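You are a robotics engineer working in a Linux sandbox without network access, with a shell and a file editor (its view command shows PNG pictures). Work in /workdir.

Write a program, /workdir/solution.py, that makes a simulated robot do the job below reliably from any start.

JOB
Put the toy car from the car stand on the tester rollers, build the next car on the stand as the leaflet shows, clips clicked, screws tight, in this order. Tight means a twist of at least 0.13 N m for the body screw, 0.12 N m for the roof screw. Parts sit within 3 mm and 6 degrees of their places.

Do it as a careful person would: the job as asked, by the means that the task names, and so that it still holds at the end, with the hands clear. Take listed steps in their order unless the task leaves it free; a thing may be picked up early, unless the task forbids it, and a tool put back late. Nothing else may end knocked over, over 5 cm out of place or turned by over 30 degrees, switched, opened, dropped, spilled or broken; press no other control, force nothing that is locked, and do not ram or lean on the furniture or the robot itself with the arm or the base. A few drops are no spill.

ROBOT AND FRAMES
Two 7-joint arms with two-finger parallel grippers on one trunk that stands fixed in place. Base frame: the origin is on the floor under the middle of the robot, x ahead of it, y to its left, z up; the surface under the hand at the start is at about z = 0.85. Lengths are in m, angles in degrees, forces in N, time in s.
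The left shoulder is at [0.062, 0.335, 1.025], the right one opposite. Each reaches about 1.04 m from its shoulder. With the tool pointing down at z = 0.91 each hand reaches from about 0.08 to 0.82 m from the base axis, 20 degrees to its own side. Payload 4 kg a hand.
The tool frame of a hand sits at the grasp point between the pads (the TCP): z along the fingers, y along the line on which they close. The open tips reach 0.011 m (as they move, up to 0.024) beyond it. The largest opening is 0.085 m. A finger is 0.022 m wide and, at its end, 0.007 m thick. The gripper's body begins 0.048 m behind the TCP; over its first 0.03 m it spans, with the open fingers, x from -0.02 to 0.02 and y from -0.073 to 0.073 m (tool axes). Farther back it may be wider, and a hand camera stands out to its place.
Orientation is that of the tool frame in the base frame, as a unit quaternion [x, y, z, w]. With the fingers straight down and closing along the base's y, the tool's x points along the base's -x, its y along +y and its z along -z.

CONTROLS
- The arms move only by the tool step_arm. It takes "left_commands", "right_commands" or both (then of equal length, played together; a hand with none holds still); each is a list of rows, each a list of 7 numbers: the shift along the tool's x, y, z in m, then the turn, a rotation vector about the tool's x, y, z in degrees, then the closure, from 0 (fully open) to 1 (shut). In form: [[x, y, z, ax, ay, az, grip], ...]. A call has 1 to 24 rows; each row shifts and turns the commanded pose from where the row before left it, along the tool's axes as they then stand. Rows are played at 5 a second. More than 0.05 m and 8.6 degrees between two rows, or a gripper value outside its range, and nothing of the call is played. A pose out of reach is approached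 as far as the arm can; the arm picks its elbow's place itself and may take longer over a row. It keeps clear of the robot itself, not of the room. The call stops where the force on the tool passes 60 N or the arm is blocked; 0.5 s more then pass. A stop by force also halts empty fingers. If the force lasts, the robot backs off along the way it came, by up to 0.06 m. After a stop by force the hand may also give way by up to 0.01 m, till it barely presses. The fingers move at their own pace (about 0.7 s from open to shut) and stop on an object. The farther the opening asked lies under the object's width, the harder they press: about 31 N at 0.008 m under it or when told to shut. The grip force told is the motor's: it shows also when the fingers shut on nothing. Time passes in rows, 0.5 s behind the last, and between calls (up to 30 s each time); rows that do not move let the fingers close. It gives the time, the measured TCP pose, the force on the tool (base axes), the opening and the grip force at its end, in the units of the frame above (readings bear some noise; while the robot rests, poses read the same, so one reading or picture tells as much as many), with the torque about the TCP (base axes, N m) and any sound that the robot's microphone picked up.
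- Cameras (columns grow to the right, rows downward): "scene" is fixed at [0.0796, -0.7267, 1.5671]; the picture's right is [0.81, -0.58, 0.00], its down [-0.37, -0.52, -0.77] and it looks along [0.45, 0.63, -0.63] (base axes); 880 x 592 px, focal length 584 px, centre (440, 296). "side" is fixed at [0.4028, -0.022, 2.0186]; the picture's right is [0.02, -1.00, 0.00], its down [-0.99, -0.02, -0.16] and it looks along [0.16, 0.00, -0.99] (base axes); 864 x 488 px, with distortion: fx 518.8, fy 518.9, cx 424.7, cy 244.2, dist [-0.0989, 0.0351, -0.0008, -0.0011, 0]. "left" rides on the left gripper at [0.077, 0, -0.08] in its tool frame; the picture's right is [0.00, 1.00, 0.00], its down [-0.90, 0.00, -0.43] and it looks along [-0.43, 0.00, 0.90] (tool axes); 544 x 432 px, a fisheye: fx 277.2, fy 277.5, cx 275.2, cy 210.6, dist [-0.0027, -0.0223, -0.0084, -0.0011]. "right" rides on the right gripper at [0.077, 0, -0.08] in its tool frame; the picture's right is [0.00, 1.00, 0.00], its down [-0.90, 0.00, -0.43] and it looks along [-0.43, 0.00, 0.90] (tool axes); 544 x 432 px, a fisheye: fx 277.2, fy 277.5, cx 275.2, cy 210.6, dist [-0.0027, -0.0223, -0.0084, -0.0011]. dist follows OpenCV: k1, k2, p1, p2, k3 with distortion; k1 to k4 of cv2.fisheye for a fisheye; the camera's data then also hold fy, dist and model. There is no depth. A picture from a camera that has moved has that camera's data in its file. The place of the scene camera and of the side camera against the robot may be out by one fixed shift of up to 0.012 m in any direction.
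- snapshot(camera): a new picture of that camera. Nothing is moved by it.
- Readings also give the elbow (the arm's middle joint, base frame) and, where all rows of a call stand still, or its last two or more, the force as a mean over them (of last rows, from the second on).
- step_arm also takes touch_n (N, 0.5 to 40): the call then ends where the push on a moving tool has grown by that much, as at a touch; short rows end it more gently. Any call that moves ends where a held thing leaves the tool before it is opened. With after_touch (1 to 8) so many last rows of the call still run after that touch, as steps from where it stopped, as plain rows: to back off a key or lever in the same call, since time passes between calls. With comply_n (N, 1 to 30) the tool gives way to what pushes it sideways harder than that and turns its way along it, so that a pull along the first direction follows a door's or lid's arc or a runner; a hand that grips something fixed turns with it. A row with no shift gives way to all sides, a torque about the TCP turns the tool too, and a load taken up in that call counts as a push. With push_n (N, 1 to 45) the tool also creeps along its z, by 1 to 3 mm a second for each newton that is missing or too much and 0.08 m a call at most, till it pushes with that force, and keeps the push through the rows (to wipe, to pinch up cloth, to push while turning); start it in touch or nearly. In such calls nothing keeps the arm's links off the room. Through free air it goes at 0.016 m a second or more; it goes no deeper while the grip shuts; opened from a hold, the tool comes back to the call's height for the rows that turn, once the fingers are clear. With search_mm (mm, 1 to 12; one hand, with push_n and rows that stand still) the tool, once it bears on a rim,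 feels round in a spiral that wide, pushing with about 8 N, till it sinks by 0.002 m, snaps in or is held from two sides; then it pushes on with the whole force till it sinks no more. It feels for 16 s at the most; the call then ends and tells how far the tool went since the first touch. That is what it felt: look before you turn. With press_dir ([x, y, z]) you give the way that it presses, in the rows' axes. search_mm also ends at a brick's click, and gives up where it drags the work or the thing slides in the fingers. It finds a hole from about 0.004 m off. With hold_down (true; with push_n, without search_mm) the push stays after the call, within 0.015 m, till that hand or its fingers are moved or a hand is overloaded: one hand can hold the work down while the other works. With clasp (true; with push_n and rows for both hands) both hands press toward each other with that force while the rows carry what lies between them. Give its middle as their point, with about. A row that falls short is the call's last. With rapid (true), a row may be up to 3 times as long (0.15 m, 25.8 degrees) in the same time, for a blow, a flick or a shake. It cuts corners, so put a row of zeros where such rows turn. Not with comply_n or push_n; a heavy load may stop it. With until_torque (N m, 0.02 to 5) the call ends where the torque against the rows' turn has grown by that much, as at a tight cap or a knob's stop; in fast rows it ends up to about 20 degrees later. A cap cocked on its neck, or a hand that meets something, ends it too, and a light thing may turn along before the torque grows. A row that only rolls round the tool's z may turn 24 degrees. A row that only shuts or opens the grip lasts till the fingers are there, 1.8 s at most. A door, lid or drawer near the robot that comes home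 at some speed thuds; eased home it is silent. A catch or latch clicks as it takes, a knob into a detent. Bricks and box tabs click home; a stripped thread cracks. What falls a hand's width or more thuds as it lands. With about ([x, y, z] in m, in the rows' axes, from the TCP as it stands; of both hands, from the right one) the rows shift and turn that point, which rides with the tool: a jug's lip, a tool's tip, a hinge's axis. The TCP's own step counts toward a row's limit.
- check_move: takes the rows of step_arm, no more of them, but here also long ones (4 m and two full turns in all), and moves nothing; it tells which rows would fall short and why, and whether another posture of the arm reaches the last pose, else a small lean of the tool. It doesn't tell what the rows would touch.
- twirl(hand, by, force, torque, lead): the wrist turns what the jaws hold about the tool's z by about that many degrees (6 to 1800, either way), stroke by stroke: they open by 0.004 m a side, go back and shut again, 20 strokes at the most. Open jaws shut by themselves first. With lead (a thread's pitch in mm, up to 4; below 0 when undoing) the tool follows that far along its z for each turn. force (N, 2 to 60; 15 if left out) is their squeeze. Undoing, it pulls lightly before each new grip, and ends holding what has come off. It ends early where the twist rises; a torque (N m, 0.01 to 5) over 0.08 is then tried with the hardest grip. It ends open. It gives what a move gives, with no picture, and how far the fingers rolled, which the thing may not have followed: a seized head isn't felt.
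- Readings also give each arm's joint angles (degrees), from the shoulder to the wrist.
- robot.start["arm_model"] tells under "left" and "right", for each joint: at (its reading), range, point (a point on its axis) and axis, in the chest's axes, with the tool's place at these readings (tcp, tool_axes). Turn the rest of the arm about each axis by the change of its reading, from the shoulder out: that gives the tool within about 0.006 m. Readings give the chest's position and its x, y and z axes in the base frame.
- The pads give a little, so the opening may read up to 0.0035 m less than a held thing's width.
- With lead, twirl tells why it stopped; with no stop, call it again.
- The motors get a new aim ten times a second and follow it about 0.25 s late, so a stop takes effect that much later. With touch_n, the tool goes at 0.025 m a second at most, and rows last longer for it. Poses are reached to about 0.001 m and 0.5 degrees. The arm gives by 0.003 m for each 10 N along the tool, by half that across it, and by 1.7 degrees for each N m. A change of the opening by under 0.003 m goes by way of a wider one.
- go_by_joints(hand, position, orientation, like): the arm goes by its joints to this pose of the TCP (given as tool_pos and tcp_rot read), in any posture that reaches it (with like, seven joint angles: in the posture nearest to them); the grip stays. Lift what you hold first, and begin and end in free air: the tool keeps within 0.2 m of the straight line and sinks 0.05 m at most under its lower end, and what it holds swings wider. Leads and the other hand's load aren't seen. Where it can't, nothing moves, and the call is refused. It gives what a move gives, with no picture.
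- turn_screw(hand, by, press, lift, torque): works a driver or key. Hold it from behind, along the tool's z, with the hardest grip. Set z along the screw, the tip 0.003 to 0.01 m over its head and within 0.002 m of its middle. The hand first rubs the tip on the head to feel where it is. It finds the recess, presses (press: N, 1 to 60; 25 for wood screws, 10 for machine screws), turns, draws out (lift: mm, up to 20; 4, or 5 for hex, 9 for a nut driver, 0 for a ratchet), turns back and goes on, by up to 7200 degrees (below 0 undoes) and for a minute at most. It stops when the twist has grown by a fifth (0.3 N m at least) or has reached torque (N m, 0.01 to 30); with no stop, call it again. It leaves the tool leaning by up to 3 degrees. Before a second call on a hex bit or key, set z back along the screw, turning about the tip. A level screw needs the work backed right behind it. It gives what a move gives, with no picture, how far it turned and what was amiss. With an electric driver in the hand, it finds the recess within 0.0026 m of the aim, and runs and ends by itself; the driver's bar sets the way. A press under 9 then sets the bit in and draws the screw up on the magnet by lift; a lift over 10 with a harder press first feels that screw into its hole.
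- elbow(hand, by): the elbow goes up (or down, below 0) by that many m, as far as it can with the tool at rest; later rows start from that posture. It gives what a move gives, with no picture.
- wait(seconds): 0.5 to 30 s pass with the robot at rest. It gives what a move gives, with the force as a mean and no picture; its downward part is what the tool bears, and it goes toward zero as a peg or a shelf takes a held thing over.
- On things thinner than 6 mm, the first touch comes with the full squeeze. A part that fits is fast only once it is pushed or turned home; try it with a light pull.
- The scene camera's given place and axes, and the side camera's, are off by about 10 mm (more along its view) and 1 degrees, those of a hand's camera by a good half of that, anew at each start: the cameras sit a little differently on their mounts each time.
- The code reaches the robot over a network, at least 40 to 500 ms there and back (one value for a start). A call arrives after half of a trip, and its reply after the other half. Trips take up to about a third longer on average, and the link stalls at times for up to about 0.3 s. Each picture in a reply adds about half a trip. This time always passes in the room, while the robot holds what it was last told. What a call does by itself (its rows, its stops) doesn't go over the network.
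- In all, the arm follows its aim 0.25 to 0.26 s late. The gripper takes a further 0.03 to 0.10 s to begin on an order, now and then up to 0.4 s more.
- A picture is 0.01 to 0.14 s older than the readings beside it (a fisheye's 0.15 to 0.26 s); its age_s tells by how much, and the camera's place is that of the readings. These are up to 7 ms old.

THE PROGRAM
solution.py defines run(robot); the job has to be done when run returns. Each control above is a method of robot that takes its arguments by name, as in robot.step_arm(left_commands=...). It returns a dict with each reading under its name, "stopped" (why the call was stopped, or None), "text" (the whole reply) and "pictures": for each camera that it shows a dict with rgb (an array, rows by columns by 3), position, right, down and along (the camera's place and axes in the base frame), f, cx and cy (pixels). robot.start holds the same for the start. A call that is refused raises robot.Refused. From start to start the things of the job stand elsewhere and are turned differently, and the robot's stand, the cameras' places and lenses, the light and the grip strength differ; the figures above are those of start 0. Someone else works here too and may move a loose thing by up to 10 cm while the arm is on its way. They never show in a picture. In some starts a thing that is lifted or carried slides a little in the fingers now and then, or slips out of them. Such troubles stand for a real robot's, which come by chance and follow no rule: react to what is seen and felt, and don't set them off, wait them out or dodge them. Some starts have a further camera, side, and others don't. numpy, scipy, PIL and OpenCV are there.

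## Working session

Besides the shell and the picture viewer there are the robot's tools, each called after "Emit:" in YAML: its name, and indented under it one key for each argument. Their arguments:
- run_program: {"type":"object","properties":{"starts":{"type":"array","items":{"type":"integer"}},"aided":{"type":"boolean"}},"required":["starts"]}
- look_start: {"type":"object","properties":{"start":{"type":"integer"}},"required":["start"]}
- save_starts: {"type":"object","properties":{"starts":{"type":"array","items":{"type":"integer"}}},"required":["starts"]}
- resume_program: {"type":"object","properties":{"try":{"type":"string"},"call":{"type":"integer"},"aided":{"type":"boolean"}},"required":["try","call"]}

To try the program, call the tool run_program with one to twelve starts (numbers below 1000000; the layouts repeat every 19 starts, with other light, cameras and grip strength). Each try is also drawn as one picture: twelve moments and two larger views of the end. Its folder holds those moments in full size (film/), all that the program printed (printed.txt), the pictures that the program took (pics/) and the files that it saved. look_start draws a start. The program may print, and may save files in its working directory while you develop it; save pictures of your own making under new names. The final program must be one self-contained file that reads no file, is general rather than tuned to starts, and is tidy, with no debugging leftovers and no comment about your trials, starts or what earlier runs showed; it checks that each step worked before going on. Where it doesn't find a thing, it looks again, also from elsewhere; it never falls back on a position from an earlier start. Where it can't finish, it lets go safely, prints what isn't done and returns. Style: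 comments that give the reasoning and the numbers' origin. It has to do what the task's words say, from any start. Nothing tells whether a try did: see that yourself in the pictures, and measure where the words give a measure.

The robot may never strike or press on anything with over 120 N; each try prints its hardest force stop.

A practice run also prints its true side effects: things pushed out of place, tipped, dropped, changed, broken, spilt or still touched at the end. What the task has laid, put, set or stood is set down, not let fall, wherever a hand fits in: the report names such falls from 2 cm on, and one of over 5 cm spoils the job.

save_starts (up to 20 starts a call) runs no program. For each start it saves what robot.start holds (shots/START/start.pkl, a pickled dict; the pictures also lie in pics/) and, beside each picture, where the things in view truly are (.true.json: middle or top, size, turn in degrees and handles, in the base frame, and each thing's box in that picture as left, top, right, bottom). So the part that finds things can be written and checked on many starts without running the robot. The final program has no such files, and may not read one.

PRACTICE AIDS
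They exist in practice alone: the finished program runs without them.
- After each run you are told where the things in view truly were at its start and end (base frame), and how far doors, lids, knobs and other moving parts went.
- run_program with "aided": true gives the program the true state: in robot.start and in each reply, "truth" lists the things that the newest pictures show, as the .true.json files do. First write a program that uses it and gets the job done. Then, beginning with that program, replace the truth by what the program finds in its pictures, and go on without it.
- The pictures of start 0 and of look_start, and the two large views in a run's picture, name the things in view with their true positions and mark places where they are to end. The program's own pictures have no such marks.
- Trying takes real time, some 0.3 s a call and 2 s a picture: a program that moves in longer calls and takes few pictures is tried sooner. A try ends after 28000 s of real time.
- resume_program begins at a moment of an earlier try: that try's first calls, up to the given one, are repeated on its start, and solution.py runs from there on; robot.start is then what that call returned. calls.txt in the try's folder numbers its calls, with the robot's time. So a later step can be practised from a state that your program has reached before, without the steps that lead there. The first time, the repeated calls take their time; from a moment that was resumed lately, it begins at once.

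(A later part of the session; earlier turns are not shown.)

```bash
cd /workdir && cat dev/src/40_arm.py dev/src/50_parts.py
```

```text
# ----------------------------------------------------------------------------
# Moving an arm.
# ----------------------------------------------------------------------------

FULL_OPENING = 0.085
WRIST = 0.31  # from the TCP back to the wrist's centre (arm_model)
UPPER_ARM, FOREARM = 0.421, 0.314
STRETCH = 0.722  # shoulder to wrist: 0.735 with the elbow straight, less a margin
POINTING_DOWN = np.diag([-1.0, 1.0, -1.0])
FINGER_HALF = 11.0  # half a finger's width, in mm


class Trouble(Exception):
    """A step went wrong; the caller looks again or gives up."""


def hand_pose(point, yaw, lean=0.0):
    """The tool pointing down, turned by yaw, then leaning its tips toward its camera's side."""
    return frame(point, turn([0, 0, yaw]) @ POINTING_DOWN @ turn([0, lean, 0]))


def lean_and_yaw(pose):
    """Split a tool's orientation into a lean (a level rotation vector) and a yaw."""
    axis = np.cross(-UP, pose[:3, 2])
    lean = unit(axis) * np.degrees(np.arctan2(np.linalg.norm(axis), -pose[2, 2]))
    return lean, yaw_of(turn(-lean) @ pose[:3, :3] @ POINTING_DOWN)


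def pose_at(knot):
    """A way is a list of knots, each the tool's position, lean and yaw."""
    return frame(knot[:3], turn(knot[3:6]) @ hand_pose(knot[:3], knot[6])[:3, :3])


def spaced(way, step):
    """Knots a row apart along a way, from after its start to its end, eased at both."""
    legs = np.diff(way, axis=0)
    # Rows may hold 50 mm and 8.6 degrees. On a leaning hand, lean and yaw partly add up.
    lean, yaw = np.linalg.norm(legs[:, 3:6], axis=1), np.abs(legs[:, 6])
    cost = np.maximum(np.linalg.norm(legs[:, :3], axis=1) / step, np.sqrt(lean ** 2 + yaw ** 2 + 1.2 * lean * yaw) / 8.2)
    marks = np.concatenate([[0], np.cumsum(cost + 1e-6)])
    pace = np.ones(int(np.ceil(marks[-1])))
    if step > 0.005 and marks[-1] > 1:
        pace = np.concatenate([[0.5], pace[1:], [0.5, 0.2]])
    at = np.cumsum(pace) / pace.sum() * marks[-1]
    return np.stack([np.interp(at, marks, column) for column in way.T], 1)


def viewpoint(target, distance, yaw, slant):
    """The tool pose whose camera looks at target from distance, slant degrees off the plumb."""
    tool = hand_pose((0, 0, 0), yaw, 25.5 - slant)
    camera = tool @ CAMERA
    return shifted(tool, np.asarray(target) - distance * camera[:3, 2] - camera[:3, 3])


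@functools.cache
def hand_solid(width):
    """The room that the hand takes, its fingers width mm apart.

    A finger is 6.5 mm thick at its end and twice that from 5.5 mm up; over its pad come the
    links that carry it. Wrist and camera are known less well and get some millimetres to spare.
    """
    inner, tip = width / 2, finger_reach(width * MM) / MM
    layers = ((FINGER_HALF, 6.5, 0), (FINGER_HALF, 13.3, 5.5), (14, 22, 34), (14, 32, 41))
    fingers = [(-half, half, *sorted([side * inner, side * (inner + thick)]), -80, tip - back)
               for side in (-1, 1) for half, thick, back in layers]
    links = [(-20, 20, -span, span, -80, tip - back) for span, back in ((inner + 14, 38), (48, 62), (64, 75))]
    return Shape(cores=[*fingers, *links, (20, 105, -40, 40, -115, -55)], rods=[(2, (0, 0), 50, -360, -75)])


class Arm:
    def __init__(self, robot, side):
        self.robot, self.side = robot, side
        self.sign = 1 if side == "left" else -1
        self.shoulder = np.array([0.062, 0.335 * self.sign, 1.025])
        # Beside the bench's work area, where the other hand never goes.
        self.park = hand_pose((0.3, 0.55 * self.sign, 1.15), 120 * self.sign)
        self.reply = robot.start
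        self.aim = self.tool  # the commanded pose, which rows are counted from
        self.closure = 0.0
        self.mount = None  # the camera's error, once it is calibrated
        self.load, self.hold = None, None  # the part in the fingers, and its pose in the tool frame
        self.gripped = 0.0  # the opening with the part in the fingers
        self.heard = ""
        self.refused = []  # poses that proved to be out of reach

    @property
    def tool(self):
        return frame(self.reply[self.side + "_tool_pos"],
                     Rotation.from_quat(self.reply[self.side + "_tcp_rot"]).as_matrix())

    @property
    def width(self):
        return self.reply[self.side + "_gripper_width"]

    @property
    def holding(self):
        return self.load is not None and self.width > max(2 * MM, self.gripped - 3 * MM)

    @property
    def wound(self):
        """With the upper arm upright, joints 1 and 3 can drift against each other until one is at its end."""
        wrist = apply(self.tool, -WRIST * UP)
        return abs(self.reply[self.side + "_joint angles"][0] + self.sign * self.heading(wrist)) > 70

    def call(self, control, **arguments):
        try:
            reply = getattr(self.robot, control)(**arguments)
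        except self.robot.Refused as refusal:
            raise Trouble(f"{control} was refused: {refusal}") from refusal
        self.heard += " ".join(line for line in reply["text"].splitlines() if line.startswith("heard"))
        if self.side + "_tool_pos" in reply:
            self.reply = reply
        return reply

    def heading(self, point):
        return np.degrees(np.arctan2(point[1] - self.shoulder[1], point[0] - self.shoulder[0]))

    def roll(self, pose):
        """The tool's yaw against the arm's heading, 0 to 360: the last joint's ends lie at both."""
        return (lean_and_yaw(pose)[1] - self.heading(pose[:3, 3] - WRIST * pose[:3, 2])) % 360

    def extends_to(self, pose):
        """Whether elbow and wrist allow the pose. The wrist bends by 120 degrees at the most."""
        line = pose[:3, 3] - WRIST * pose[:3, 2] - self.shoulder
        length = np.linalg.norm(line)
        if not 0.26 < length < STRETCH:
            return False
        angle = np.arccos((length ** 2 + FOREARM ** 2 - UPPER_ARM ** 2) / (2 * length * FOREARM))
        forearm = turn(unit(np.cross(UP, line)) * np.degrees(angle)) @ unit(line)
        return forearm @ pose[:3, 2] > np.cos(np.radians(112))

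    def reaches(self, pose):
        trunk_gap = np.linalg.norm(apply(pose, [(0.1, 0, -0.08), (0, 0, -WRIST)])[:, :2], axis=1).min()
        return (self.extends_to(pose) and trunk_gap > 0.18 and 20 < self.roll(pose) < 340
                and not any(np.linalg.norm((pose - bad)[:3] * [0.1, 0.1, 0.1, 1]) < 0.04 for bad in self.refused))

    def drawn_in(self, pose):
        """A high pose, moved toward the shoulder if it is too far out."""
        inward = (self.shoulder - pose[:3, 3] + WRIST * pose[:3, 2]) * [1, 1, 0]
        return next(filter(self.extends_to, (shifted(pose, inward * share) for share in np.arange(0, 0.3, 0.015))), pose)

    def way(self, *goals):
        """The way from the commanded pose through the goals, never rolling across the last joint's gap."""
        knots = []
        for pose in (self.aim, *goals):
            lean, yaw = lean_and_yaw(pose)
            knots.append([*pose[:3, 3], *lean, wrap(yaw - self.roll(pose)) + self.roll(pose)])
        return np.array(knots)

    def _play(self, poses, **options):
        """Play absolute poses as rows. Returns whether a touch that was asked for stopped them."""
        for start in range(0, len(poses), 24):
            chain = [self.aim, *poses[start:start + 24]]
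            steps = [inverse(a) @ b for a, b in zip(chain, chain[1:])]
            rows = [[*map(float, s[:3, 3]), *map(float, turn_vector(s[:3, :3])), self.closure] for s in steps]
            reply = self.call("step_arm", **{self.side + "_commands": rows}, **options)
            self.aim = chain[-1]
            if "out of reach" in reply["text"]:
                self.aim = self.tool
                if not self.wound:
                    self.refused.append(poses[-1])
                raise Trouble("a pose is out of reach")
            if reply["stopped"]:
                self.aim = self._stopping_place(chain)
            if self.load and not self.holding:
                raise Trouble("it slipped out of the fingers")
            if reply["stopped"] and not options:
                raise Trouble(f"the move was stopped: {reply['stopped']}")
            if reply["stopped"]:
                return True
        return False

    def _stopping_place(self, chain):
        """After a stop the commanded pose lies on the rows' line, as far along as the tool got."""
        tool = self.tool
        between = [frame(a[:3, 3] + share * (b - a)[:3, 3],
                         a[:3, :3] @ turn(share * turn_vector(a[:3, :3].T @ b[:3, :3])))
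                   for a, b in zip(chain, chain[1:]) for share in np.linspace(0, 1, 11)]
        misses = [np.linalg.norm((pose - tool)[:3] * [0.1, 0.1, 0.1, 1]) for pose in between]
        return between[int(np.argmin(misses))] if min(misses) < 3 * MM else tool

    def follow(self, way, step, rest=False, then=(), **options):
        """Go along a way, step m a row. Pictures are up to 0.26 s old, so the hand rests before one."""
        poses = [pose_at(knot) for knot in spaced(way, step)]
        return self._play([*poses, *poses[-1:] * (2 if rest else 0), *then], **options)

    def move(self, goal, step=0.045, rest=False):
        self.follow(self.way(goal), step, rest)

    def rise(self, height, rest=False):
        self.move(raised(self.aim, height), step=0.015, rest=rest)

    def unwind(self):
        """Go to the parking pose in the plain posture: elbow up, in the plane of shoulder and wrist."""
        self.move(self.drawn_in(raised(self.aim, max(0.0, self.park[2, 3] - self.aim[2, 3]))))
        plain = [-self.sign * self.heading(self.park[:3, 3]), 0, 0, 90, 0, 90, self.sign * (180 - self.roll(self.park))]
        self.call("go_by_joints", hand=self.side, position=self.park[:3, 3].tolist(), like=list(map(float, plain)),
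                  orientation=Rotation.from_matrix(self.park[:3, :3]).as_quat().tolist())
        self.aim = self.tool

    def feel(self, depth, force, step=0.002):
        """Go down slowly until the push has grown by force. Returns whether it has."""
        return self.follow(self.way(raised(self.aim, -depth)), step, touch_n=force)

    def settle(self, goal, within=0.5 * MM, tries=3):
        """Reach a pose closely. The joints stick by about 1 mm; a dying wiggle frees them."""
        wiggle = [frame(goal[:3, 3] + 1.2 * MM * size, goal[:3, :3] @ turn([0.3 * size] * 3))
                  for size in np.linspace(1, 0, 9) * (-1) ** np.arange(9)]
        for _ in range(tries):
            self.follow(self.way(goal), 0.015, then=wiggle)
            tool = self.tool
            if flat_distance(tool[:3, 3], goal[:3, 3]) < within and abs(tool[2, 3] - goal[2, 3]) < 2 * within:
                return
            # Most of what is left is an offset of the commanded pose: count rows from there.
            self.aim = frame(goal[:3, 3] + 0.75 * (tool - goal)[:3, 3],
                             turn(0.75 * turn_vector(tool[:3, :3] @ goal[:3, :3].T)) @ goal[:3, :3])

    def set_opening(self, width):
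        """The opening for the moves to come."""
        self.closure = float(np.clip(1 - width / FULL_OPENING, 0, 1))

    def open_to(self, width):
        self.set_opening(width)
        self._play([self.aim])

    def ratchet(self, angle, squeezed, torque):
        """Grip, roll by angle, let go and roll back, as often as fits into one call.

        Returns how far it rolled, or 0 if the twist grew by torque.
        """
        count = int(np.ceil(angle / 24))  # a row that only rolls may turn 24 degrees
        rows = [[0, 0, 0, 0, 0, roll, closure]
                for closure, way in ((1 - squeezed / FULL_OPENING, 1), (self.closure, -1))
                for roll in (0, *[way * angle / count] * count, 0)]
        strokes = 24 // len(rows)
        if not self.call("step_arm", **{self.side + "_commands": rows * strokes}, until_torque=torque)["stopped"]:
            return angle * strokes
        self.aim = self.tool
        self._play([self.aim])
        return 0

    def look(self):
        reply = self.call("snapshot", camera=self.side)
        mount = np.eye(4) if self.mount is None else self.mount
        return View(reply["pictures"][self.side], self.tool[:3, 3], self.width, mount)

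# ----------------------------------------------------------------------------
# The parts: how they look, where the fingers take them and where they go.
# ----------------------------------------------------------------------------

class Grasp:
    """A way to hold a part.

    tips: the middle of the finger ends in the part's frame, in mm. yaw: 90 and
    270 close along the part's x, 0 and 180 along its y. width and opening are
    in mm. cost: how much worse it is than the best, in mm of clearance.
    """

    def __init__(self, tips, yaw, lean, width, opening, cost=0.0, rest=np.eye(4)):
        tool = inverse(rest) @ hand_pose(np.array(tips) * MM, yaw, lean) @ frame(-UP * finger_reach(width * MM))
        self.hold = inverse(tool)
        self.width, self.opening, self.cost = width, opening, cost


def grasps(tips, yaws, width, opening, cost=0.0, leans=(0,), rest=np.eye(4)):
    """Grasps in several yaws and leans. A leaning finger's corner reaches lower than its middle."""
    return [Grasp(np.add(tips, (0, 0, FINGER_HALF * abs(np.sin(np.radians(lean))))), yaw, lean, width, opening,
                  cost + abs(lean) / 6, rest) for yaw in yaws for lean in leans]


def spare_grasps(kind, bulk):
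    """Grasps on a part's bulk from all sides, however it lies: to fetch it out of a tight place or to stand it up.

    One that leans by 60 degrees toward a toppled part's foot leans by 30 the other way
    once the part is stood up, and either way the hand stays clear of the bench.
    """
    found = []
    for rest in kind.rests:
        centre, corners = apply(rest, bulk.middle) / MM, apply(rest, bulk.corners) / MM
        # The pads' lower corner goes 6 mm under the bulk's middle or, beside a rim, 5 mm under its top.
        deep, shallow = max(centre[2] - 6, 1.8), corners[:, 2].max() - 5
        variants = ((0, deep, 8), (30, deep, 10), (45, deep, 10), (60, deep, 10), (0, shallow, 15))
        headings = [0] if kind.symmetry == ROUND and abs(rest[2, 2]) > 0.9 else [0, 90, 180, 270]
        for heading, (lean, level, cost) in itertools.product(headings, variants):
            way, across = turn([0, 0, heading]).T[:2]
            whole = apply(rest, kind.shape.corners) / MM - centre
            width = round(np.ptp(corners @ across))
            if np.ptp(whole @ across) < width + 1:  # nothing juts out toward the pads
                # A leaning finger reaches past the middle, but leaves 7 mm of the part free to stand on.
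                tips = centre + way * (min(7.5, (whole @ way).max() - 7) * (lean > 30))
                tips[2] = level + FINGER_HALF * np.sin(np.radians(lean))
                found.append(Grasp(tips, heading + 180, lean, width, width + 8, cost, rest))
    return found


class Thing:
    """Something on the bench; pose is None until it is found.

    area: where to search for it. room: what the hands keep out of, if that is more than its shape.
    """

    def __init__(self, name, kind, area, room=None):
        self.name, self.kind, self.shape, self.area = name, kind, kind.shape, area
        self.room = room or kind.shape
        self.pose = None
        self.fixed = False  # in its place for good


PARTS_AREA = (0.235, 0.67, -0.56, 0.45)  # the front of the bench, as far as the hands can pick from it
STAND_AREA = (0.5, 0.8, 0.0, 0.42)


class Part(Thing):
    """Something that goes to place, a pose in the frame of the thing base.

    ways: the grasps in which it is fitted. spares: those that only serve to set it
    down elsewhere. entry: for how many mm of its way down it can catch on something.
    missed: it has caught if it stops that many mm high. push: the force, in N, that
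    seats it. play: from how many mm off it finds its way in. clips: whether it has
    to click. sweep: by how many degrees to either side the fingers have room to
    turn it, if it is a screw.
    """

    def __init__(self, name, kind, ways, base, place, spares=(), entry=9, missed=4.5, push=8, play=0.9,
                 clips=False, sweep=0, area=PARTS_AREA):
        super().__init__(name, kind, area)
        self.grasps, self.spares, self.base, self.place = ways, spares, base, offset(*place)
        self.entry, self.missed, self.push, self.play = entry * MM, missed * MM, push, play * MM
        self.clips, self.sweep = clips, sweep
        # By how many mm the fingers open to let go. Clipped parts stand close together, and
        # a change of under 3 mm would go by way of a wider one.
        self.leeway = 3.3 if clips else 6
        self.bumps = np.zeros((0, 3))  # where a finger may have come down on something unseen
        self.rests = []  # poses on the tray, for ways in which it lies still only on a rest
        self.clicked = False
        self.upset = False  # whether an attempt at it has gone wrong
        self.doubted = None  # a pose at which the last look before a grasp did not show it

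    @property
    def goal(self):
        return self.base.pose @ self.place

    def misplacement(self, goal):
        """How far the part is from a pose, as a share of what the job allows: 3 mm and 6 degrees."""
        errors = [inverse(twin) @ self.pose for twin in self.kind.twins(goal)]
        spin = 360 / ROUND / 2 if self.kind.symmetry == ROUND else 0
        return min(max(np.linalg.norm(apply(error, self.shape.middle) - self.shape.middle) / (3 * MM),
                       tilt_of(error) / 6, (abs(yaw_of(error)) - spin) / 6) for error in errors)


SIDES, HEAD = [(90, 0, 0), (0, 90, 0), (-90, 0, 0), (0, -90, 0)], (180, 0, 0)  # turns onto a side and onto the head
ACROSS, ALONG = (90, 270), (0, 180)
STAND_TOP = BENCH + 37.3 * MM


def fixtures():
    """The tester, the driver and the stand."""
    return (Thing("tester", Kind(TESTER, "teal", Shape(cores=TESTER_CORES), (0, 0)), (0.6, 1.0, -0.35, 0.2)),
            Thing("driver", Kind(DRIVER, "orange", Shape(rods=[DRIVER_CAP]), (0, 0), ROUND), (0.5, 0.85, -0.5, 0.05),
                  Shape(cores=[block(66, 66, 0, 220)])),
            Thing("stand", Kind(STAND, "grey", levels=(33, 33), symmetry=2), STAND_AREA))


def steps(tester, stand):
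    """The old car, then the new one's parts in the leaflet's order."""
    # Car, body and roof are taken with the hand leaning rearward: so the right arm reaches tester and stand.
    rearward = dict(yaws=[270], leans=(45, 52), cost=-7.5)
    old_car = Part("old car", Kind(CAR, "blue", Shape(cores=BODY_CORES[:3]), (36, 44)),
                   grasps((0, 31.5, 40.7), width=56, opening=75, **rearward),
                   tester, (0, 0, ROLLER_TOP + 11.5), entry=10, missed=8, push=3, play=3, area=STAND_AREA)
    old_car.room = Shape(cores=[block(84, 166, -11, 50), block(57, 46, 50, 65, 0, ROOF_PLACE[1])])  # wheels and screws
    chassis = Part("chassis", Kind(CHASSIS, "dark", levels=(0, 16), tilt=5),
                   grasps((0, 1.5, 3.5), ACROSS, 57, 74, leans=(0, 10, -10)),
                   stand, (0, 0, 0), entry=7, missed=2.3, push=5, play=1.5)

    def clipped(name, kind, ways, spares):
        return Part(name, kind, ways, chassis, (*PEGS[name], DECK), spares, clips=True)

    # Beside the motor's block the wheels leave room only for the fingers' thin ends. A deeper
    # hold is from front and rear, off the middle, where the fingers pass the chassis's post.
    # Off its rest the block swings forward until its corner bears. It is righted by its top rear corner.
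    kind = Kind(MOTOR_AXLE, "orange", Shape(cores=[block(36, 22, 0, 20)]), (0, 8), signs=socket("motor axle"),
                falls=[(swing, 0, 0) for swing in (98, 176, -143, -90)], pivot=(0, 4, 4))
    on_its_face, on_its_head = (frame(rot=turn([angle, 0, 0])) for angle in (90, 180))
    motor_axle = clipped("motor axle", kind,
                         [*grasps((17, 0, 6), ALONG, 22, 31), *grasps((-17, 0, 6), ALONG, 22, 31),
                          *grasps((0, 0, 14.5), ACROSS, 36, 42, cost=12, leans=(0, 12, -12))],
                         [Grasp((0, 11, 12.1), 270, -41, 36, 41, 14),
                          *grasps((0, -10, -2), ALONG, 20, 30, 14, (0, 20, 35), on_its_face)])
    motor_axle.rests = AXLE_RESTS
    # The front axle's block swings right round, and is righted in two quarter turns.
    wheels = Shape(cores=[block(10, 26, 0, 18, x) for x in (-36, 36)])
    kind = Kind(FRONT_AXLE, "black", wheels, (0, 9), symmetry=2, signs=socket("front axle"),
                falls=[SIDES[0], HEAD], pivot=(0, 0, 4))
    front_axle = clipped("front axle", kind,
                         [*grasps((0, 0, 7), [90], 30, 33, leans=(0, 12, -12)),
                          *grasps((0, 0, 12.3), [90], 30, 36, cost=8, leans=(0, 12, -12))],
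                         [Grasp((0, 1.7, 6.5), 270, -35, 30, 33, 14), Grasp((0, 2.2, 2.5), 270, -125, 30, 33, 14),
                          *grasps((0, 0, -11), [0], 14, 24, 14, (0, 20, 35), on_its_head)])
    front_axle.rests = [pose @ lying for lying in (np.eye(4), shifted(on_its_face, (0, 0.009, 0.007)))
                        for pose in AXLE_RESTS]

    kind = Kind(HORN, "green", symmetry=2, signs=socket("horn"), falls=[*SIDES[:2], HEAD])
    # The fingers are wider than the horn: beside a rim they take it off their middle.
    horn = clipped("horn", kind,
                   [*grasps((0, 0, 6.5), [90], 30, 40, leans=(0, 12, -12)),
                    *(grasps((0, y, 6.5), [90], 30, 40, cost=1.5)[0] for y in (-5, 5)),
                    *grasps((0, 0, 10.5), [90], 30, 40, cost=9), *grasps((0, 0, 10.5), [0], 12, 22, cost=10)],
                   spare_grasps(kind, HORN))
    kind = Kind(BALLAST, "grey", levels=(0, 4), symmetry=ROUND, rings=(9.5, 5.5),
                accent=("dark", circle(2, (0, 0), 2, 16.1)[::4]), falls=SIDES[:1])
    ballast = Part("ballast ring", kind, [*grasps((0, 2, 5), [90], 18, 30), *grasps((0, 0, 10), [90], 18, 30, cost=5)],
                   chassis, (0, FRONT_POST, DECK), spare_grasps(kind, BALLAST), entry=23, missed=12, play=0.6)
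    kind = Kind(SEAT, "tan", signs=socket("left seat"), falls=[*SIDES, (132, 0, 0)])
    ways = [*grasps((0, 7.5, 22), ALONG, 5, 16, leans=(0, 12, -12)), *grasps((0, 0, 10), ACROSS, 19, 30, cost=6)]
    seats = [clipped(name, kind, ways, spare_grasps(kind, SEAT)) for name in ("left seat", "right seat")]
    slab = Shape(cores=[block(44, 9, 0, 35)])
    kind = Kind(DASHBOARD, "brown", slab, accent=("dark", circle(1, (12, 27.5), 3, 8.6)[::4]),
                signs=socket("dashboard"), falls=[*SIDES, HEAD])
    dashboard = clipped("dashboard", kind,
                        [*grasps((0, 0, 18), ACROSS, 44, 54, leans=(0, 12, -12)), *grasps((-7, 0, 25), ALONG, 9, 20, cost=6)],
                        spare_grasps(kind, slab))

    body = Part("body", Kind(BODY, "blue", levels=(0, 8)),
                [*grasps((0, 20.4, 39.5), width=52, opening=66, **rearward),
                 *grasps((0, 15.9, 42), ACROSS, 52, 66, cost=3)],
                chassis, (0, 0, BODY_FOOT), entry=30, missed=3, play=1.2)
    roof = Part("roof", Kind(ROOF, "red", levels=(0, 18), signs=CHEVRON, falls=[(80, 0, 0), HEAD]),
                [*grasps((0, 5, -6), width=56, opening=70, **rearward),
                 *grasps((0, 7.8, -2.9), [270], 56, 70, cost=-3, leans=(45, 52)),
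                 *grasps((0, 0, 1.5), ACROSS, 56, 70, cost=3)],
                body, ROOF_PLACE, entry=7, missed=2.3, clips=True)

    def screw(name, kind, base, y, top, sweep):
        ways = [*grasps((0, 0, 17), [90], 15, 28, leans=(0, 12, -12)), *grasps((0, 0, 21), [90], 15, 28, cost=6)]
        return Part(name, kind, ways, base, (0, y, top - SHANK + THREAD), spare_grasps(kind, Shape(rods=[SCREW_HEAD])),
                    entry=13, missed=8.5, push=4, play=1.2, sweep=sweep)

    head = dict(skin=Shape(rods=[SCREW_HEAD]), levels=(0, 4), symmetry=ROUND, falls=[SIDES[0], HEAD])
    yellow = Kind(SCREW, "yellow", **head)
    white = Kind(SCREW, "grey", rings=(7.5,), accent=("white", circle(2, (0, 0), 4, 28.1)[::4]), **head)
    # The cabin, 22 mm behind the front screw and 27 mm before the rear one, limits the fingers' sweep.
    return [old_car, chassis, motor_axle, front_axle, horn, ballast, *seats, dashboard, body,
            screw("front body screw", yellow, body, FRONT_POST, BOSS_TOP, 28),
            screw("rear body screw", yellow, body, REAR_POST, BOSS_TOP, 45),
            roof, screw("roof screw", white, roof, ROOF_HOLE, 7, 72)]
```

```bash
cd /workdir && cat dev/src/60_bench.py
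```

```text
# ----------------------------------------------------------------------------
# Knowing what is where, and moving the hands among it.
# ----------------------------------------------------------------------------

# Each view: the point looked at (x, y), its distance, the hand's roll and the camera's slant.
# They cover the parts' area from all sides, which the calibration needs too.
SURVEY = {"left": [(0.42, 0.26, 0.28, 45, 0), (0.52, 0.20, 0.26, 95, 30), (0.62, 0.20, 0.26, 120, 5),
                   (0.62, 0.24, 0.27, 205, 25), (0.44, 0.17, 0.23, 200, 30), (0.35, 0.10, 0.26, 255, 15),
                   (0.47, 0.02, 0.22, 305, 0), (0.44, -0.08, 0.28, 230, 35), (0.49, 0.07, 0.2, 150, 5),
                   (0.36, -0.03, 0.25, 70, 35)],
          "right": [(0.40, -0.40, 0.26, 45, 0), (0.46, -0.36, 0.27, 95, 30), (0.38, -0.30, 0.22, 150, 10),
                    (0.38, -0.24, 0.27, 200, 30), (0.34, -0.16, 0.25, 255, 15), (0.44, -0.16, 0.22, 305, 5),
                    (0.38, -0.12, 0.25, 70, 35), (0.42, -0.2, 0.2, 150, 5), (0.46, -0.02, 0.28, 200, 35)]}
# Views of tester and driver, from above the driver's top.
FAR_VIEWS = [hand_pose((x, y, 1.13), 180, 45) for x, y in ((0.66, 0.0), (0.56, -0.16), (0.55, -0.31))]

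UNSURVEYED = BENCH + 0.055  # how high things may stand that are not tracked
HEADROOM = 0.014  # over things on the way: the arm cuts corners, and a load may slide by 6 mm
LIKELY, SURE = 0.2, 0.33  # scores: worth a close look, and good enough to grasp
PERCHES = [(4, 28), (28, 52), (52, 92)]  # levels in mm: the tray's rim and rests, stand and chassis, the body


class Relief:
    """A map of how high the points stand, each grown sideways by margin; floor where there are none."""

    CELL, CORNER, SIZE = 4 * MM, np.array([0.0, -0.9]), np.array([300, 450])

    def __init__(self, points, floor, margin):
        heights = np.full(self.SIZE, floor)
        np.maximum.at(heights, self.cells(points), points[:, 2])
        span = 2 * round(margin / self.CELL) + 1
        self.heights = cv2.dilate(heights, cv2.getStructuringElement(cv2.MORPH_ELLIPSE, (span, span)))

    def cells(self, points):
        return tuple(np.clip(((points[:, :2] - self.CORNER) // self.CELL).astype(int), 0, self.SIZE - 1).T)

    def over(self, arm, way, cloud):
        """The way, lifted or lowered so that the cloud, which rides with the tool, just clears the map."""
        knots = np.vstack([way[0], spaced(way, 0.01)])
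        # An empty hand gains nothing by going lower than the straight line.
        least = knots[:, 2] * (np.isin(np.arange(len(knots)), (0, len(knots) - 1)) if arm.load else 1)
        ramp = 0.005 * np.abs(np.arange(len(knots)) - np.arange(len(knots))[:, None])
        for _ in range(2):  # drawing a high pose in moves it over other things
            clouds = (apply(pose_at(knot), cloud) for knot in knots)
            lifts = [(self.heights[self.cells(points)] - points[:, 2]).max() + HEADROOM for points in clouds]
            knots[:, 2] = (np.maximum(knots[:, 2] + lifts, least) - ramp).max(1)
            knots[:, :3] = [arm.drawn_in(pose_at(knot))[:3, 3] for knot in knots]
        return np.vstack([way[0], knots, way[-1]])


class Bench:
    def __init__(self, robot):
        self.left, self.right = self.arms = Arm(robot, "left"), Arm(robot, "right")
        self.tester, self.driver, self.stand = fixtures()
        self.parts = steps(self.tester, self.stand)
        self.things = [self.tester, self.driver, *self.parts]
        self.tray = None  # its pose
        self.overview = []  # the views of the last survey
        self.surveys = 0
        self.footing = None  # a polygon that is surely over the bench

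    def known(self, *but):
        return [(thing.shape, thing.pose) for thing in self.things if thing.pose is not None and thing not in but]

    def obstacles(self, *but, also=()):
        things = [thing for thing in (self.stand, *self.things) if thing not in but]
        solids = [(TRAY, self.tray), *((thing.room, thing.pose) for thing in things), *also]
        return np.vstack([np.zeros((0, 3)), *(apply(pose, shape.crust) for shape, pose in solids if pose is not None)])

    def over_bench(self, spot):
        return self.footing is not None and cv2.pointPolygonTest(self.footing, tuple(map(float, spot[:2])), True) > 0.02

    def route(self, arm, goal):
        """The way to a pose. A load may slip, so it is carried low, and round things rather than over them."""
        points = self.obstacles(arm.load, also=[(BACK_ROW, self.tray)])
        way = arm.way(goal)
        if not arm.load:
            return Relief(points, UNSURVEYED, 0.02).over(arm, way, np.vstack([hand_solid(85).cloud, hand_solid(10).cloud]))
        relief = Relief(points, UNSURVEYED if self.tray is None else BENCH + 0.01, 0.012)
        cloud = np.vstack([hand_solid(round(arm.width / MM)).cloud, apply(arm.hold, arm.load.room.cloud)])
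        aside = np.pad(np.cross(UP, way[1, :3] - way[0, :3]), (0, 4))
        options = []
        for share in (0, 0.1, -0.1, 0.2, -0.2):
            via = way.mean(0) + share * aside
            if not share or self.over_bench(via):
                option = relief.over(arm, np.array([way[0], via, way[1]]), cloud)
                options.append((option[:, 2].mean() + 0.015 * abs(share), option))
        return min(options, key=first)[1]

    def travel(self, arm, goal, rest=False):
        """Go to a pose, with the other hand out of the way."""
        for other in self.arms:
            if other is not arm and goal is not arm.park and flat_distance(other.aim[:3, 3], other.park[:3, 3]) > 0.05:
                self.travel(other, other.park)
        for again in (False, True):
            if arm.wound and (again or not arm.load):
                arm.unwind()
            try:
                way = self.route(arm, goal)
                if not arm.load:
                    return arm.follow(way, 0.045, rest)
                arm.follow(way[:2], 0.01)  # straight up until it is free
                return arm.follow(way[1:], 0.025, rest)
            except Trouble:
                if again or not arm.wound or (arm.load and not arm.holding):
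                    raise

    def look_from(self, arm, pose):
        self.travel(arm, pose, rest=True)
        return arm.look()

    def survey(self):
        """Look over the whole bench, each time from other sides, and find all that is not yet in its place."""
        twist = (0, 12, -12)[self.surveys % 3]
        self.surveys += 1
        self.overview = []
        for arm in self.arms:
            arm.set_opening(FULL_OPENING)
            views = [self.look_from(arm, viewpoint((x, y, BENCH + 0.01), distance,
                                                   arm.heading((x, y)) + arm.sign * roll + twist, slant))
                     for x, y, distance, roll, slant in SURVEY[arm.side]]
            if arm is self.right:
                views += [self.look_from(arm, pose) for pose in FAR_VIEWS]
            if arm.mount is None:
                mount, pairs = calibrate(views)
                if pairs < 60:
                    raise Trouble(f"the {arm.side} camera could not be calibrated")
                arm.mount = mount
            for view in views:
                view.mount(arm.mount)
            self.overview += views
        self.take_stock()

    def take_stock(self):
        loose = [thing for thing in self.things if not thing.fixed]
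        for thing in loose:
            thing.pose = None
        # Coloured things first: grey and dark ones are easier to tell once those are ruled out.
        for thing in sorted(loose, key=lambda thing: thing.kind.colour in ("dark", "black", "grey")):
            found = find(thing.kind, self.overview, thing.area, self.known())
            if found and (found[0][0] > LIKELY or thing is self.driver):
                thing.pose = found[0][1]
        self.tester.fixed, self.driver.fixed = self.tester.pose is not None, self.driver.pose is not None
        self.note_stand()
        if self.tray is None:
            self.tray = find_tray(self.overview, PARTS_AREA)
        if self.footing is None:
            self.note_footing()

    def note_footing(self):
        """The bench is under all the parts. The tray lies along its front edge, which goes on past the stand."""
        spots = [part.pose[:3, 3] for part in self.parts if part.pose is not None]
        if self.tray is not None and self.stand.pose is not None:
            x, y, _ = apply(inverse(self.tray), self.stand.pose[:3, 3])
            spots += list(apply(self.tray, [(TRAY.low[0], TRAY.low[1], 0), (TRAY.low[0], y + 0.08, 0), (x, y + 0.08, 0)]))
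        if len(spots) > 2:
            self.footing = cv2.convexHull(np.float32(spots)[:, :2].copy())

    def note_stand(self):
        """The stand is grey on white and hidden under the old car, whose pose is the surer sign of it."""
        car = self.parts[0]
        if car.fixed and self.stand.pose is None:
            found = find(self.stand.kind, self.overview, self.stand.area, self.known())
            if found and found[0][0] > LIKELY:
                # Its front is the end toward the robot.
                self.stand.pose = max(self.stand.kind.twins(found[0][1]), key=lambda pose: pose[0, 1])
        elif car.pose is not None and abs(car.pose[2, 3] - STAND_TOP - BODY_FOOT * MM) < 4 * MM:
            if self.stand.pose is None or flat_distance(self.stand.pose[:3, 3], car.pose[:3, 3]) < 3 * MM:
                self.stand.pose = levelled(car.pose, STAND_TOP)

    def looks_at(self, target, yaws, distance, slants):
        """Views of a point from about these yaws, by the first hand that can take them all."""
        points, hand = self.obstacles(), hand_solid(60)

        def nearest(arm, yaw):
            options = sorted(itertools.product(slants, (0, 30, -30, 60, -60)),
                             key=lambda option: slants.index(option[0]) + abs(option[1]) / 40)
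            poses = (viewpoint(target, distance, yaw + aside, slant) for slant, aside in options)
            poses = (raised(pose, max(0.0, UNSURVEYED + 0.005 - hand.lowest(pose))) for pose in poses)
            return next((pose for pose in poses if arm.reaches(pose) and hand.gap(pose, points) > 0.012), None)

        # The left hand fits most parts, so it looks wherever it could also pick.
        arms = self.arms if self.left.extends_to(hand_pose(target + 0.06 * UP, 0)) else self.arms[::-1]
        plans = [(arm, [pose for pose in (nearest(arm, yaw) for yaw in yaws) if pose is not None]) for arm in arms]
        arm, poses = max(plans, key=lambda plan: len(plan[1]))
        arm.set_opening(0.06)
        poses.sort(key=arm.roll)
        if poses and abs(arm.roll(poses[-1]) - arm.roll(arm.aim)) < abs(arm.roll(poses[0]) - arm.roll(arm.aim)):
            poses.reverse()
        return [self.look_from(arm, pose) for pose in poses]

    def study(self, part, pose):
        """Close views from all round a rough pose. Returns the score, the pose and the views."""
        kind, others = part.kind, self.known(part)
        level = (kind.shape.lowest(pose) - BENCH) / MM
        if part.upset or not kind.levels[0] - 2 < level < kind.levels[1] + 2:
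            kind = kind.but(levels=(max(level - 12, 0), max(level, 0) + 22))  # up onto a rest of the tray
        yaws = yaw_of(pose) + np.array([60, 180, 300] if part.upset else [60, 240])
        views = self.looks_at(apply(pose, kind.shape.middle), yaws, 0.15 + 0.4 * kind.shape.radius, (40, 25, 10))
        loose = kind.but(tilt=LOOSE) if part.upset else kind
        best = refine(loose, pose, views, others)
        if len(views) > 1 and (part.upset or not kind.large):
            # From afar a small part can be taken for the same part turned or toppled.
            best = max([best, *find(loose, views, square(apply(pose, kind.centre), 0.03), others)], key=first)
            best = either_way(loose, best, views, others, kind.guises + kind.swings)
        if part.upset and upright(best[1]):
            best = settled(kind, best, views, others)
        return *best, views

    def likely_poses(self, part, views, area):
        """Poses worth a close look, the best first. A part that fell may lie on top of something."""
        kinds = [part.kind, *(part.kind.but(levels=levels, tilt=4) for levels in PERCHES if part.upset)]
        found = [(score * (1 if kind is part.kind else 0.85), pose) for kind in kinds if len(views) > 1
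                 for score, pose in find(kind, views, area, self.known(part))]
        return [pose for score, pose in distinct(part.kind, found)[:3] if score > LIKELY]

    def guesses(self, part):
        """Where a part may be: where it was, near there (it may be moved by 10 cm), then anywhere."""
        if part.pose is not None:
            last = part.pose
            yield last
            views = self.looks_at(np.array([*last[:2, 3], BENCH]), (60, 180, 300), 0.3, (15, 0, 30))
            yield from self.likely_poses(part, views, square(last[:2, 3], 0.16))
        self.survey()
        yield from self.likely_poses(part, self.overview, part.area)

    def locate(self, part):
        """Make sure of a part's pose. Returns the close views of it and its score in them."""
        for guess in self.guesses(part):
            score, pose, views = self.study(part, guess)
            if score > SURE:
                part.pose = pose
                self.note_stand()
                return views, score
        raise Trouble("it was not found")

    def free_spots(self, part):
        """Bare places on bench or tray with room for a part and the fingers, the best first."""
        cell, reach = 2.5 * MM, part.shape.radius + 0.015
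        grid, _, clutter = edge_field(self.overview, PARTS_AREA, cell, BENCH + 2 * MM)
        bare = consensus(self.overview, "bare", at_height(grid, BENCH + 2 * MM))
        mess = cv2.blur(np.float32(clutter + np.maximum(0.7 - bare, 0)), (int(2 * reach / cell),) * 2)
        grid, mess, points = grid[::4, ::4].reshape(-1, 2), mess[::4, ::4].ravel(), self.obstacles(part)[:, :2]
        spots = []
        # Under 0.05 the mess is only noise, and then the shorter way counts.
        for spot in grid[np.argsort(np.maximum(mess, 0.05) + 0.1 * np.linalg.norm(grid - part.pose[:2, 3], axis=1))]:
            if (len(spots) < 12 and self.over_bench(spot) and all(flat_distance(spot, other) > 0.05 for other in spots)
                    and np.linalg.norm(points - spot, axis=1).min() > reach):
                spots.append(spot)
        return spots
```

```bash
cd /workdir && cat dev/src/70_job.py
```

```text
# ----------------------------------------------------------------------------
# The job: each part is located, picked, put in its place and checked.
# ----------------------------------------------------------------------------

ATTEMPTS = 10  # for each part; setting it down to take it anew counts as one
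PECKS = (2, 4, 4, 4)  # how often a part is lowered onto its place after each look
ROOMS = (0.3, -1.0, -2.5)  # mm between the hand and other things: if need be, a finger may brush one
TIGHT = 0.17  # N m; the job asks for 0.13, and the wrist's reading is noisy by about 0.03


def next_peck(misses, play):
    """Where to lower a part next: near its place as seen, but not where it has already caught."""
    spots = level_grid(square((0, 0), 4), 0.25).reshape(-1, 2)
    odds = 1 / (1 + (spots ** 2).sum(1))
    for miss in misses:
        odds *= 1 - 0.95 * np.exp(-((spots - miss / play) ** 2).sum(1))
    return spots[odds.argmax()] * play


class Move:
    """One carry: arm takes the part, lying at start, with grasp and brings it to end."""

    def __init__(self, cost, arm, grasp, start, end):
        self.cost, self.arm, self.grasp, self.start, self.end = cost, arm, grasp, start, end
        self.final = False  # whether end is the part's place


class Planner:
    """Finds the next move for a part, in which the hand keeps room m from all else."""

    def __init__(self, bench, part, room):
        self.bench, self.part, self.room = bench, part, room
        self.points = bench.obstacles(part)
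        self.fitting, self.all = (list(itertools.product(bench.arms, grasps))
                                  for grasps in (part.grasps, [*part.grasps, *part.spares]))

    def spots(self):
        return self.bench.free_spots(self.part)

    def stance(self, arm, grasp, pose, opening):
        """The best way for a hand to hold the part at a pose, as (cost, twin of the pose), or None."""
        floor = min(self.part.shape.lowest(pose), BENCH + 4 * MM)  # the tray's floor is 4 mm thick
        solids = hand_solid(grasp.width), hand_solid(opening)
        options = []
        for twin in self.part.kind.twins(pose):
            tool = twin @ inverse(grasp.hold)
            # Over 62 degrees of lean the wrist would lie on the bench.
            if (tool[2, 2] > -0.47 or solids[0].lowest(tool) < floor + 0.5 * MM
                    or not (arm.reaches(tool) and arm.extends_to(raised(tool, 0.045)))):
                continue
            gap = min(solid.gap(tool, self.points, 8 * MM) for solid in solids)
            if gap > self.room:
                bumps = (solids[1].distance(apply(inverse(tool), self.part.bumps)) < MM).sum()
                options.append((8 - gap / MM + 4 * bumps + abs(arm.roll(tool) - 180) / 100, twin))
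        return min(options, key=first, default=None)

    def takings(self, pose, ways):
        """Those of the ways, each an arm and a grasp, that can take the part at a pose, with their stances."""
        found = [(arm, grasp, self.stance(arm, grasp, pose, grasp.opening)) for arm, grasp in ways]
        return sorted((entry for entry in found if entry[2]), key=lambda entry: entry[1].cost + entry[2][0])

    def carry(self, takings, end):
        """The best move that starts with one of the takings and leaves the part at end, or None."""
        best = None
        for arm, grasp, (cost, start) in takings:
            if best and best.cost < grasp.cost + cost:
                break
            leaving = self.stance(arm, grasp, end, grasp.width + self.part.leeway)
            if leaving and (not best or grasp.cost + cost + leaving[0] < best.cost):
                best = Move(grasp.cost + cost + leaving[0], arm, grasp, start, leaving[1])
        return best

    def places(self, rest, count=None):
        """Poses in which the part can be set down, lying as in rest."""
        rests = [pose for pose in self.part.rests if abs(tilt_of(pose) - tilt_of(rest)) < 5]
        if rests:
            return [self.bench.tray @ pose for pose in rests if self.bench.tray is not None]
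        return [shifted(pose, [*spot, BENCH]) for spot in self.spots[:count] for pose in self.part.kind.turned(rest, 45)]

    def step_ahead(self, pose):
        """A move from a pose to the part's place or, if it lies toppled, one that rights it by a quarter turn."""
        if upright(pose):
            return self.carry(self.takings(pose, self.fitting), self.part.goal)
        nearer = max((rest for rest in self.part.kind.rests if tilt_of(rest) < max(tilt_of(pose) - 30, 1)), key=tilt_of)
        takings = self.takings(pose, self.all)
        return next(filter(None, (self.carry(takings, end) for end in self.places(nearer, 3))), None)

    def next_move(self):
        """The move to the part's place, else one to a free spot, upright if it can be, from which there is a way on."""
        pose = self.part.pose
        move = self.step_ahead(pose) if upright(pose) else None
        if move:
            move.final = True
            return move
        takings = self.takings(pose, self.all)
        ends = (end for rest in self.part.kind.rests if takings and tilt_of(rest) < tilt_of(pose) + 30
                for end in self.places(rest))
        return next((move for end in ends if (move := self.carry(takings, end)) and self.step_ahead(end)), None)


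class Job(Bench):
    def __init__(self, robot):
        super().__init__(robot)
        self.chassis, self.roof = self.parts[1], self.parts[-1].base
        self.origin = None  # where the part in hand was picked

    def plan(self, part):
        for room in ROOMS:
            if move := Planner(self, part, room * MM).next_move():
                return move
        raise Trouble("no hand can get at it")

    # Picking and setting down

    def pick(self, part, move, views, score):
        arm, grasp = move.arm, move.grasp
        arm.set_opening(grasp.opening * MM)
        tool = move.start @ inverse(grasp.hold)
        above = apply(move.start, part.shape.corners)[:, 2].max() - hand_solid(grasp.opening).lowest(tool) + 4 * MM
        view = self.look_from(arm, raised(tool, above + 0.012))
        tool = self.confirm(part, move.start, view, views, score) @ inverse(grasp.hold)
        arm.settle(raised(tool, above))
        if arm.feel(above, 5, 0.003):
            # The tips swing down a little as they close.
            arm.rise(1.5 * MM)
            if arm.tool[2, 3] > tool[2, 3] + 4 * MM:
                tips = [(x, side * (grasp.opening / 2 + 3), finger_reach(grasp.opening * MM) / MM + 1)
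                        for x in (-8, 0, 8) for side in (-1, 1)]
                part.bumps = np.vstack([part.bumps, apply(arm.tool, np.array(tips) * MM)])
                raise Trouble("a finger came down on something")
        arm.open_to(0)
        if arm.width < 2 * MM or abs(arm.width / MM - grasp.width) > 5:
            arm.open_to(grasp.opening * MM)
            raise Trouble("the fingers did not close on it")
        # Closing centres and aligns the part between the pads; along them it stays where it was.
        along = (inverse(arm.tool) @ tool)[:3, 3] * [1, 0, 1]
        arm.load, arm.hold, arm.gripped = part, frame(along) @ grasp.hold, arm.width
        self.origin = part.pose = arm.tool @ arm.hold
        part.bumps = part.bumps[:0]

    def confirm(self, part, pose, view, views, score):
        """Check in the last view before the grasp that the part still lies at pose, and refine that."""
        kind, others = part.kind, self.known(part)
        tilt = kind.tilt if upright(pose) else 3
        seen, quality = fit(kind.shape, pose, [view], (3, 3, 0.3, tilt, tilt, 5), (4, 3, 2), others)
        moved = np.linalg.norm(apply(seen, kind.shape.middle) - apply(pose, kind.shape.middle))
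        if moved > 3 * MM or quality * resemblance(kind, seen, [view], others) < 0.4 * score:
            # A pose that a second search has borne out is not doubted again.
            if part.doubted is None or flat_distance(part.doubted[:3, 3], pose[:3, 3]) > 3 * MM:
                part.doubted = pose
                raise Trouble("it is no longer where it was seen")
        return fit(kind.shape, pose, [view, *views], (2, 2, 0.5, tilt, tilt, 3), (2, 2), others)[0]

    def release(self, arm):
        part, arm.load = arm.load, None
        part.pose = arm.tool @ arm.hold
        arm.open_to(arm.width + part.leeway * MM)
        arm.rise(0.045, rest=True)

    def set_down(self, arm, pose):
        self.travel(arm, raised(pose @ inverse(arm.hold), 0.02))
        if not arm.feel(0.035, 3, 0.002):
            raise Trouble("there was nothing to set it on")
        self.release(arm)

    # Fitting

    def track(self, views, held=(), jolted=False):
        """The new car creeps on its stand under each push; a jolt may turn it by all its play, 7 degrees."""
        built = [part for part in self.parts[1:] if part.fixed]
        if self.roof.base in built:
            built = built[built.index(self.roof.base):]  # the body hides the rest
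        if built:
            car = Group([(part.shape, inverse(self.chassis.pose) @ part.pose) for part in built])
            turned = (slide(car, self.chassis.pose @ frame(yaw=yaw), views, (3, 6, 0), held) for yaw in range(-9, 10, 3))
            fits = [fit(car, pose, views, (2, 2, 0.1, 0.05, 0.05, 1.5), (4, 3, 2, 2), held)
                    for pose in (self.chassis.pose, *(turned if jolted else ()))]
            self.move_car(max(fits, key=second)[0])

    def look_at_car(self):
        pose = self.chassis.pose
        self.track(self.looks_at(apply(pose, (0, 0.01, 0.03)), yaw_of(pose) + np.array([60, 240]), 0.18, (25, 10, 40)),
                   jolted=True)

    def move_car(self, pose):
        """Note that the chassis, with all that is on it, now stands at pose."""
        shift = levelled(pose, 0) @ inverse(levelled(self.chassis.pose, 0))
        for part in self.parts[1:]:
            if part.fixed:
                part.pose = shift @ part.pose

    def follow_slip(self, arm, view):
        """A part may slide down between the pads on its way, by as much as they reach under its top."""
        shape, pose = arm.load.shape, view.tool @ arm.hold
        depth = apply(pose, shape.corners)[:, 2].max() - hand_solid(round(arm.width / MM)).lowest(view.tool)
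        drop = sag(shape, pose, view, min(depth - MM, 9 * MM))
        if drop > 1.2 * MM:
            arm.hold = inverse(view.tool) @ raised(pose, -drop)

    def press_in(self, arm, part):
        """Lower the part until it bears. Returns whether it has gone home."""
        touched = arm.feel(part.entry + 0.02, part.push, 0.0015)
        high = (arm.tool @ arm.hold)[2, 3] - part.goal[2, 3]
        if not part.clips:
            return touched and high < part.missed
        if "snap" not in arm.heard and high < part.missed:
            arm.feel(0.012, 25, 0.001)
        part.clicked = "snap" in arm.heard
        return part.clicked

    def insert(self, part, move):
        arm, base = move.arm, part.base
        place = inverse(base.pose) @ move.end

        def tool_over(height, aside=(0, 0)):
            return raised(base.pose @ frame([*aside, 0]) @ place @ inverse(arm.hold), part.entry + height)

        arm.heard, misses = "", []
        self.travel(arm, tool_over(0.014), rest=True)
        for pecks in PECKS:
            view = arm.look()
            self.follow_slip(arm, view)
            self.track([view], [(part.shape, view.tool @ arm.hold)])
            for _ in range(pecks):
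                arm.settle(tool_over(3 * MM, next_peck(misses, part.play)), 0.4 * MM)
                if self.press_in(arm, part):
                    self.release(arm)
                    part.pose = base.pose @ place
                    return self.check_place(part, arm.look())
                misses.append((inverse(base.pose) @ arm.tool @ arm.hold - place)[:2, 3])
                arm.rise(max(3 * MM, tool_over(3 * MM)[2, 3] - arm.tool[2, 3]))
            arm.move(tool_over(0.014), step=0.015, rest=True)
        raise Trouble("it did not go in")

    def check_place(self, part, view):
        """Mark the part as fixed if the view shows it in its place."""
        others = self.known(part)
        pose, quality = fit(part.shape, part.pose, [view], (3, 3, 0.1, 0.05, 0.05, 4), (4, 3, 2, 2), others)
        if quality * resemblance(part.kind, pose, [view], others) < 0.1:
            raise Trouble("it is not to be seen in its place")
        if part.base not in self.parts:
            part.pose = pose
        part.fixed = True
        self.track([view])

    def tighten(self, screw):
        """Run a screw down in quick, light strokes, then pull it tight with twirl."""
        arm, sweep, expected = self.left, screw.sweep, THREAD / PITCH * 360
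        # The tips stand 22 mm over the screw's foot once it is home, which leaves them 6 mm of its head.
        point = screw.goal[:3, 3] + UP * ((22 - THREAD) * MM + finger_reach(15 * MM))
        middle, start = (hand_pose(point, yaw_of(screw.goal) + 270 + back) for back in (0, sweep))
        arm.set_opening(0.026)
        self.travel(arm, raised(middle, 0.02))
        arm.settle(raised(middle, 0.014))
        if arm.feel(0.014, 5, 0.003):
            raise Trouble("a finger came down on something")
        arm.set_opening(0.02)
        arm.move(start)
        arm.heard, turned = "", 0
        # Asked for 3 mm under the head's width, the pads slip long before the thread could strip.
        while turned < 1.5 * expected and (stroke := arm.ratchet(2 * sweep, 0.012, 0.08)):
            turned += stroke
        for _ in range(int(max(expected - turned, 360) / sweep)):
            arm.move(start)
            stopped = arm.call("twirl", hand=arm.side, by=2 * sweep, force=15, torque=TIGHT, lead=PITCH)["stopped"]
            arm.aim = arm.tool
            arm.set_opening(max(arm.width, 0.02))
            if stopped:
                break
        arm.move(middle)
        arm.rise(0.045, rest=True)
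        screw.pose = raised(screw.goal, -THREAD * MM)
        self.track([arm.look()], jolted=True)
        if "crack" in arm.heard or "rose to the torque" not in str(stopped):
            raise Trouble("it did not get tight")

    def straighten(self):
        """Tightening turns the car within the stand's play: if it shows, take it by the roof and centre it."""
        arm, chassis = self.left, self.chassis
        grasp = Grasp((0, 0, 1.5), 270, 0, 56, 70)
        if chassis.misplacement(chassis.goal) > 0.5:
            tool = self.roof.pose @ inverse(grasp.hold)
            arm.set_opening(grasp.opening * MM)
            self.travel(arm, raised(tool, 0.02))
            arm.feel(0.02, 5, 0.003)
            arm.open_to(0)
            arm.move(chassis.goal @ inverse(chassis.pose) @ tool, step=0.001)
            arm.open_to(grasp.opening * MM)
            arm.rise(0.045, rest=True)
            self.move_car(chassis.goal)
            self.track([arm.look()], jolted=True)
        return chassis.misplacement(chassis.goal) <= 0.5

    # The whole job

    def let_go(self, arm):
        """After trouble: put back what the hand still holds, and lift it clear."""
        with contextlib.suppress(Trouble):
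            if arm.holding:
                self.set_down(arm, self.origin)
        with contextlib.suppress(Trouble):
            if arm.holding:
                # There is no way back: set it on whatever is under it.
                arm.feel(arm.aim[2, 3] - BENCH, 3, 0.004)
                self.release(arm)
        with contextlib.suppress(Trouble):
            if arm.load:
                part, arm.load, lost = arm.load, None, arm.tool @ arm.hold
                fell_back = flat_distance(lost[:3, 3], self.origin[:3, 3]) < 0.015
                part.pose = self.origin if fell_back else levelled(lost, BENCH)
                arm.open_to(arm.width + 0.01)
            if arm.aim[2, 3] < 1.0:
                arm.move(arm.drawn_in(raised(arm.aim, 0.04)), step=0.015)

    def bring(self, part):
        """One attempt to get a part to its place; it may end at a free spot on the way there."""
        if self.driver.pose is None or part.base.pose is None:
            return self.survey()
        views, score = self.locate(part)
        if part.misplacement(part.goal) < 1 and part.clicked == part.clips:
            part.fixed = True
            return
        move = self.plan(part)
        self.pick(part, move, views, score)
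        if move.final:
            self.insert(part, move)
        else:
            self.set_down(move.arm, move.end)

    def mount(self, part):
        """Returns whether the part is now fast in its place."""
        if part.upset and self.chassis.fixed:
            self.look_at_car()
        try:
            if not part.fixed:
                self.bring(part)
            if part.fixed and part.sweep:
                self.tighten(part)
        except Trouble:
            part.upset, part.kind = True, part.kind.but(toppled_odds=0.92)
            raise
        return part.fixed

    def park(self):
        for arm in self.arms:
            self.travel(arm, arm.park)
        return True

    def persist(self, name, step):
        """Repeat a step until it tells that it has worked. Returns whether it did."""
        for _ in range(ATTEMPTS):
            try:
                if step():
                    return True
            except Trouble as trouble:
                print(f"{name}: {trouble}")
                for arm in self.arms:
                    self.let_go(arm)
        return False

    def run(self):
        todo = [(part.name, functools.partial(self.mount, part)) for part in self.parts]
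        todo.append(("centring the new car", self.straighten))
        undone = [name for name, _ in itertools.dropwhile(lambda step: self.persist(*step), todo)]
        if not self.persist("parking", self.park):
            undone.append("parking the hands")
        print("not done: " + ", ".join(undone) if undone else "all done")


def run(robot):
    Job(robot).run()
```

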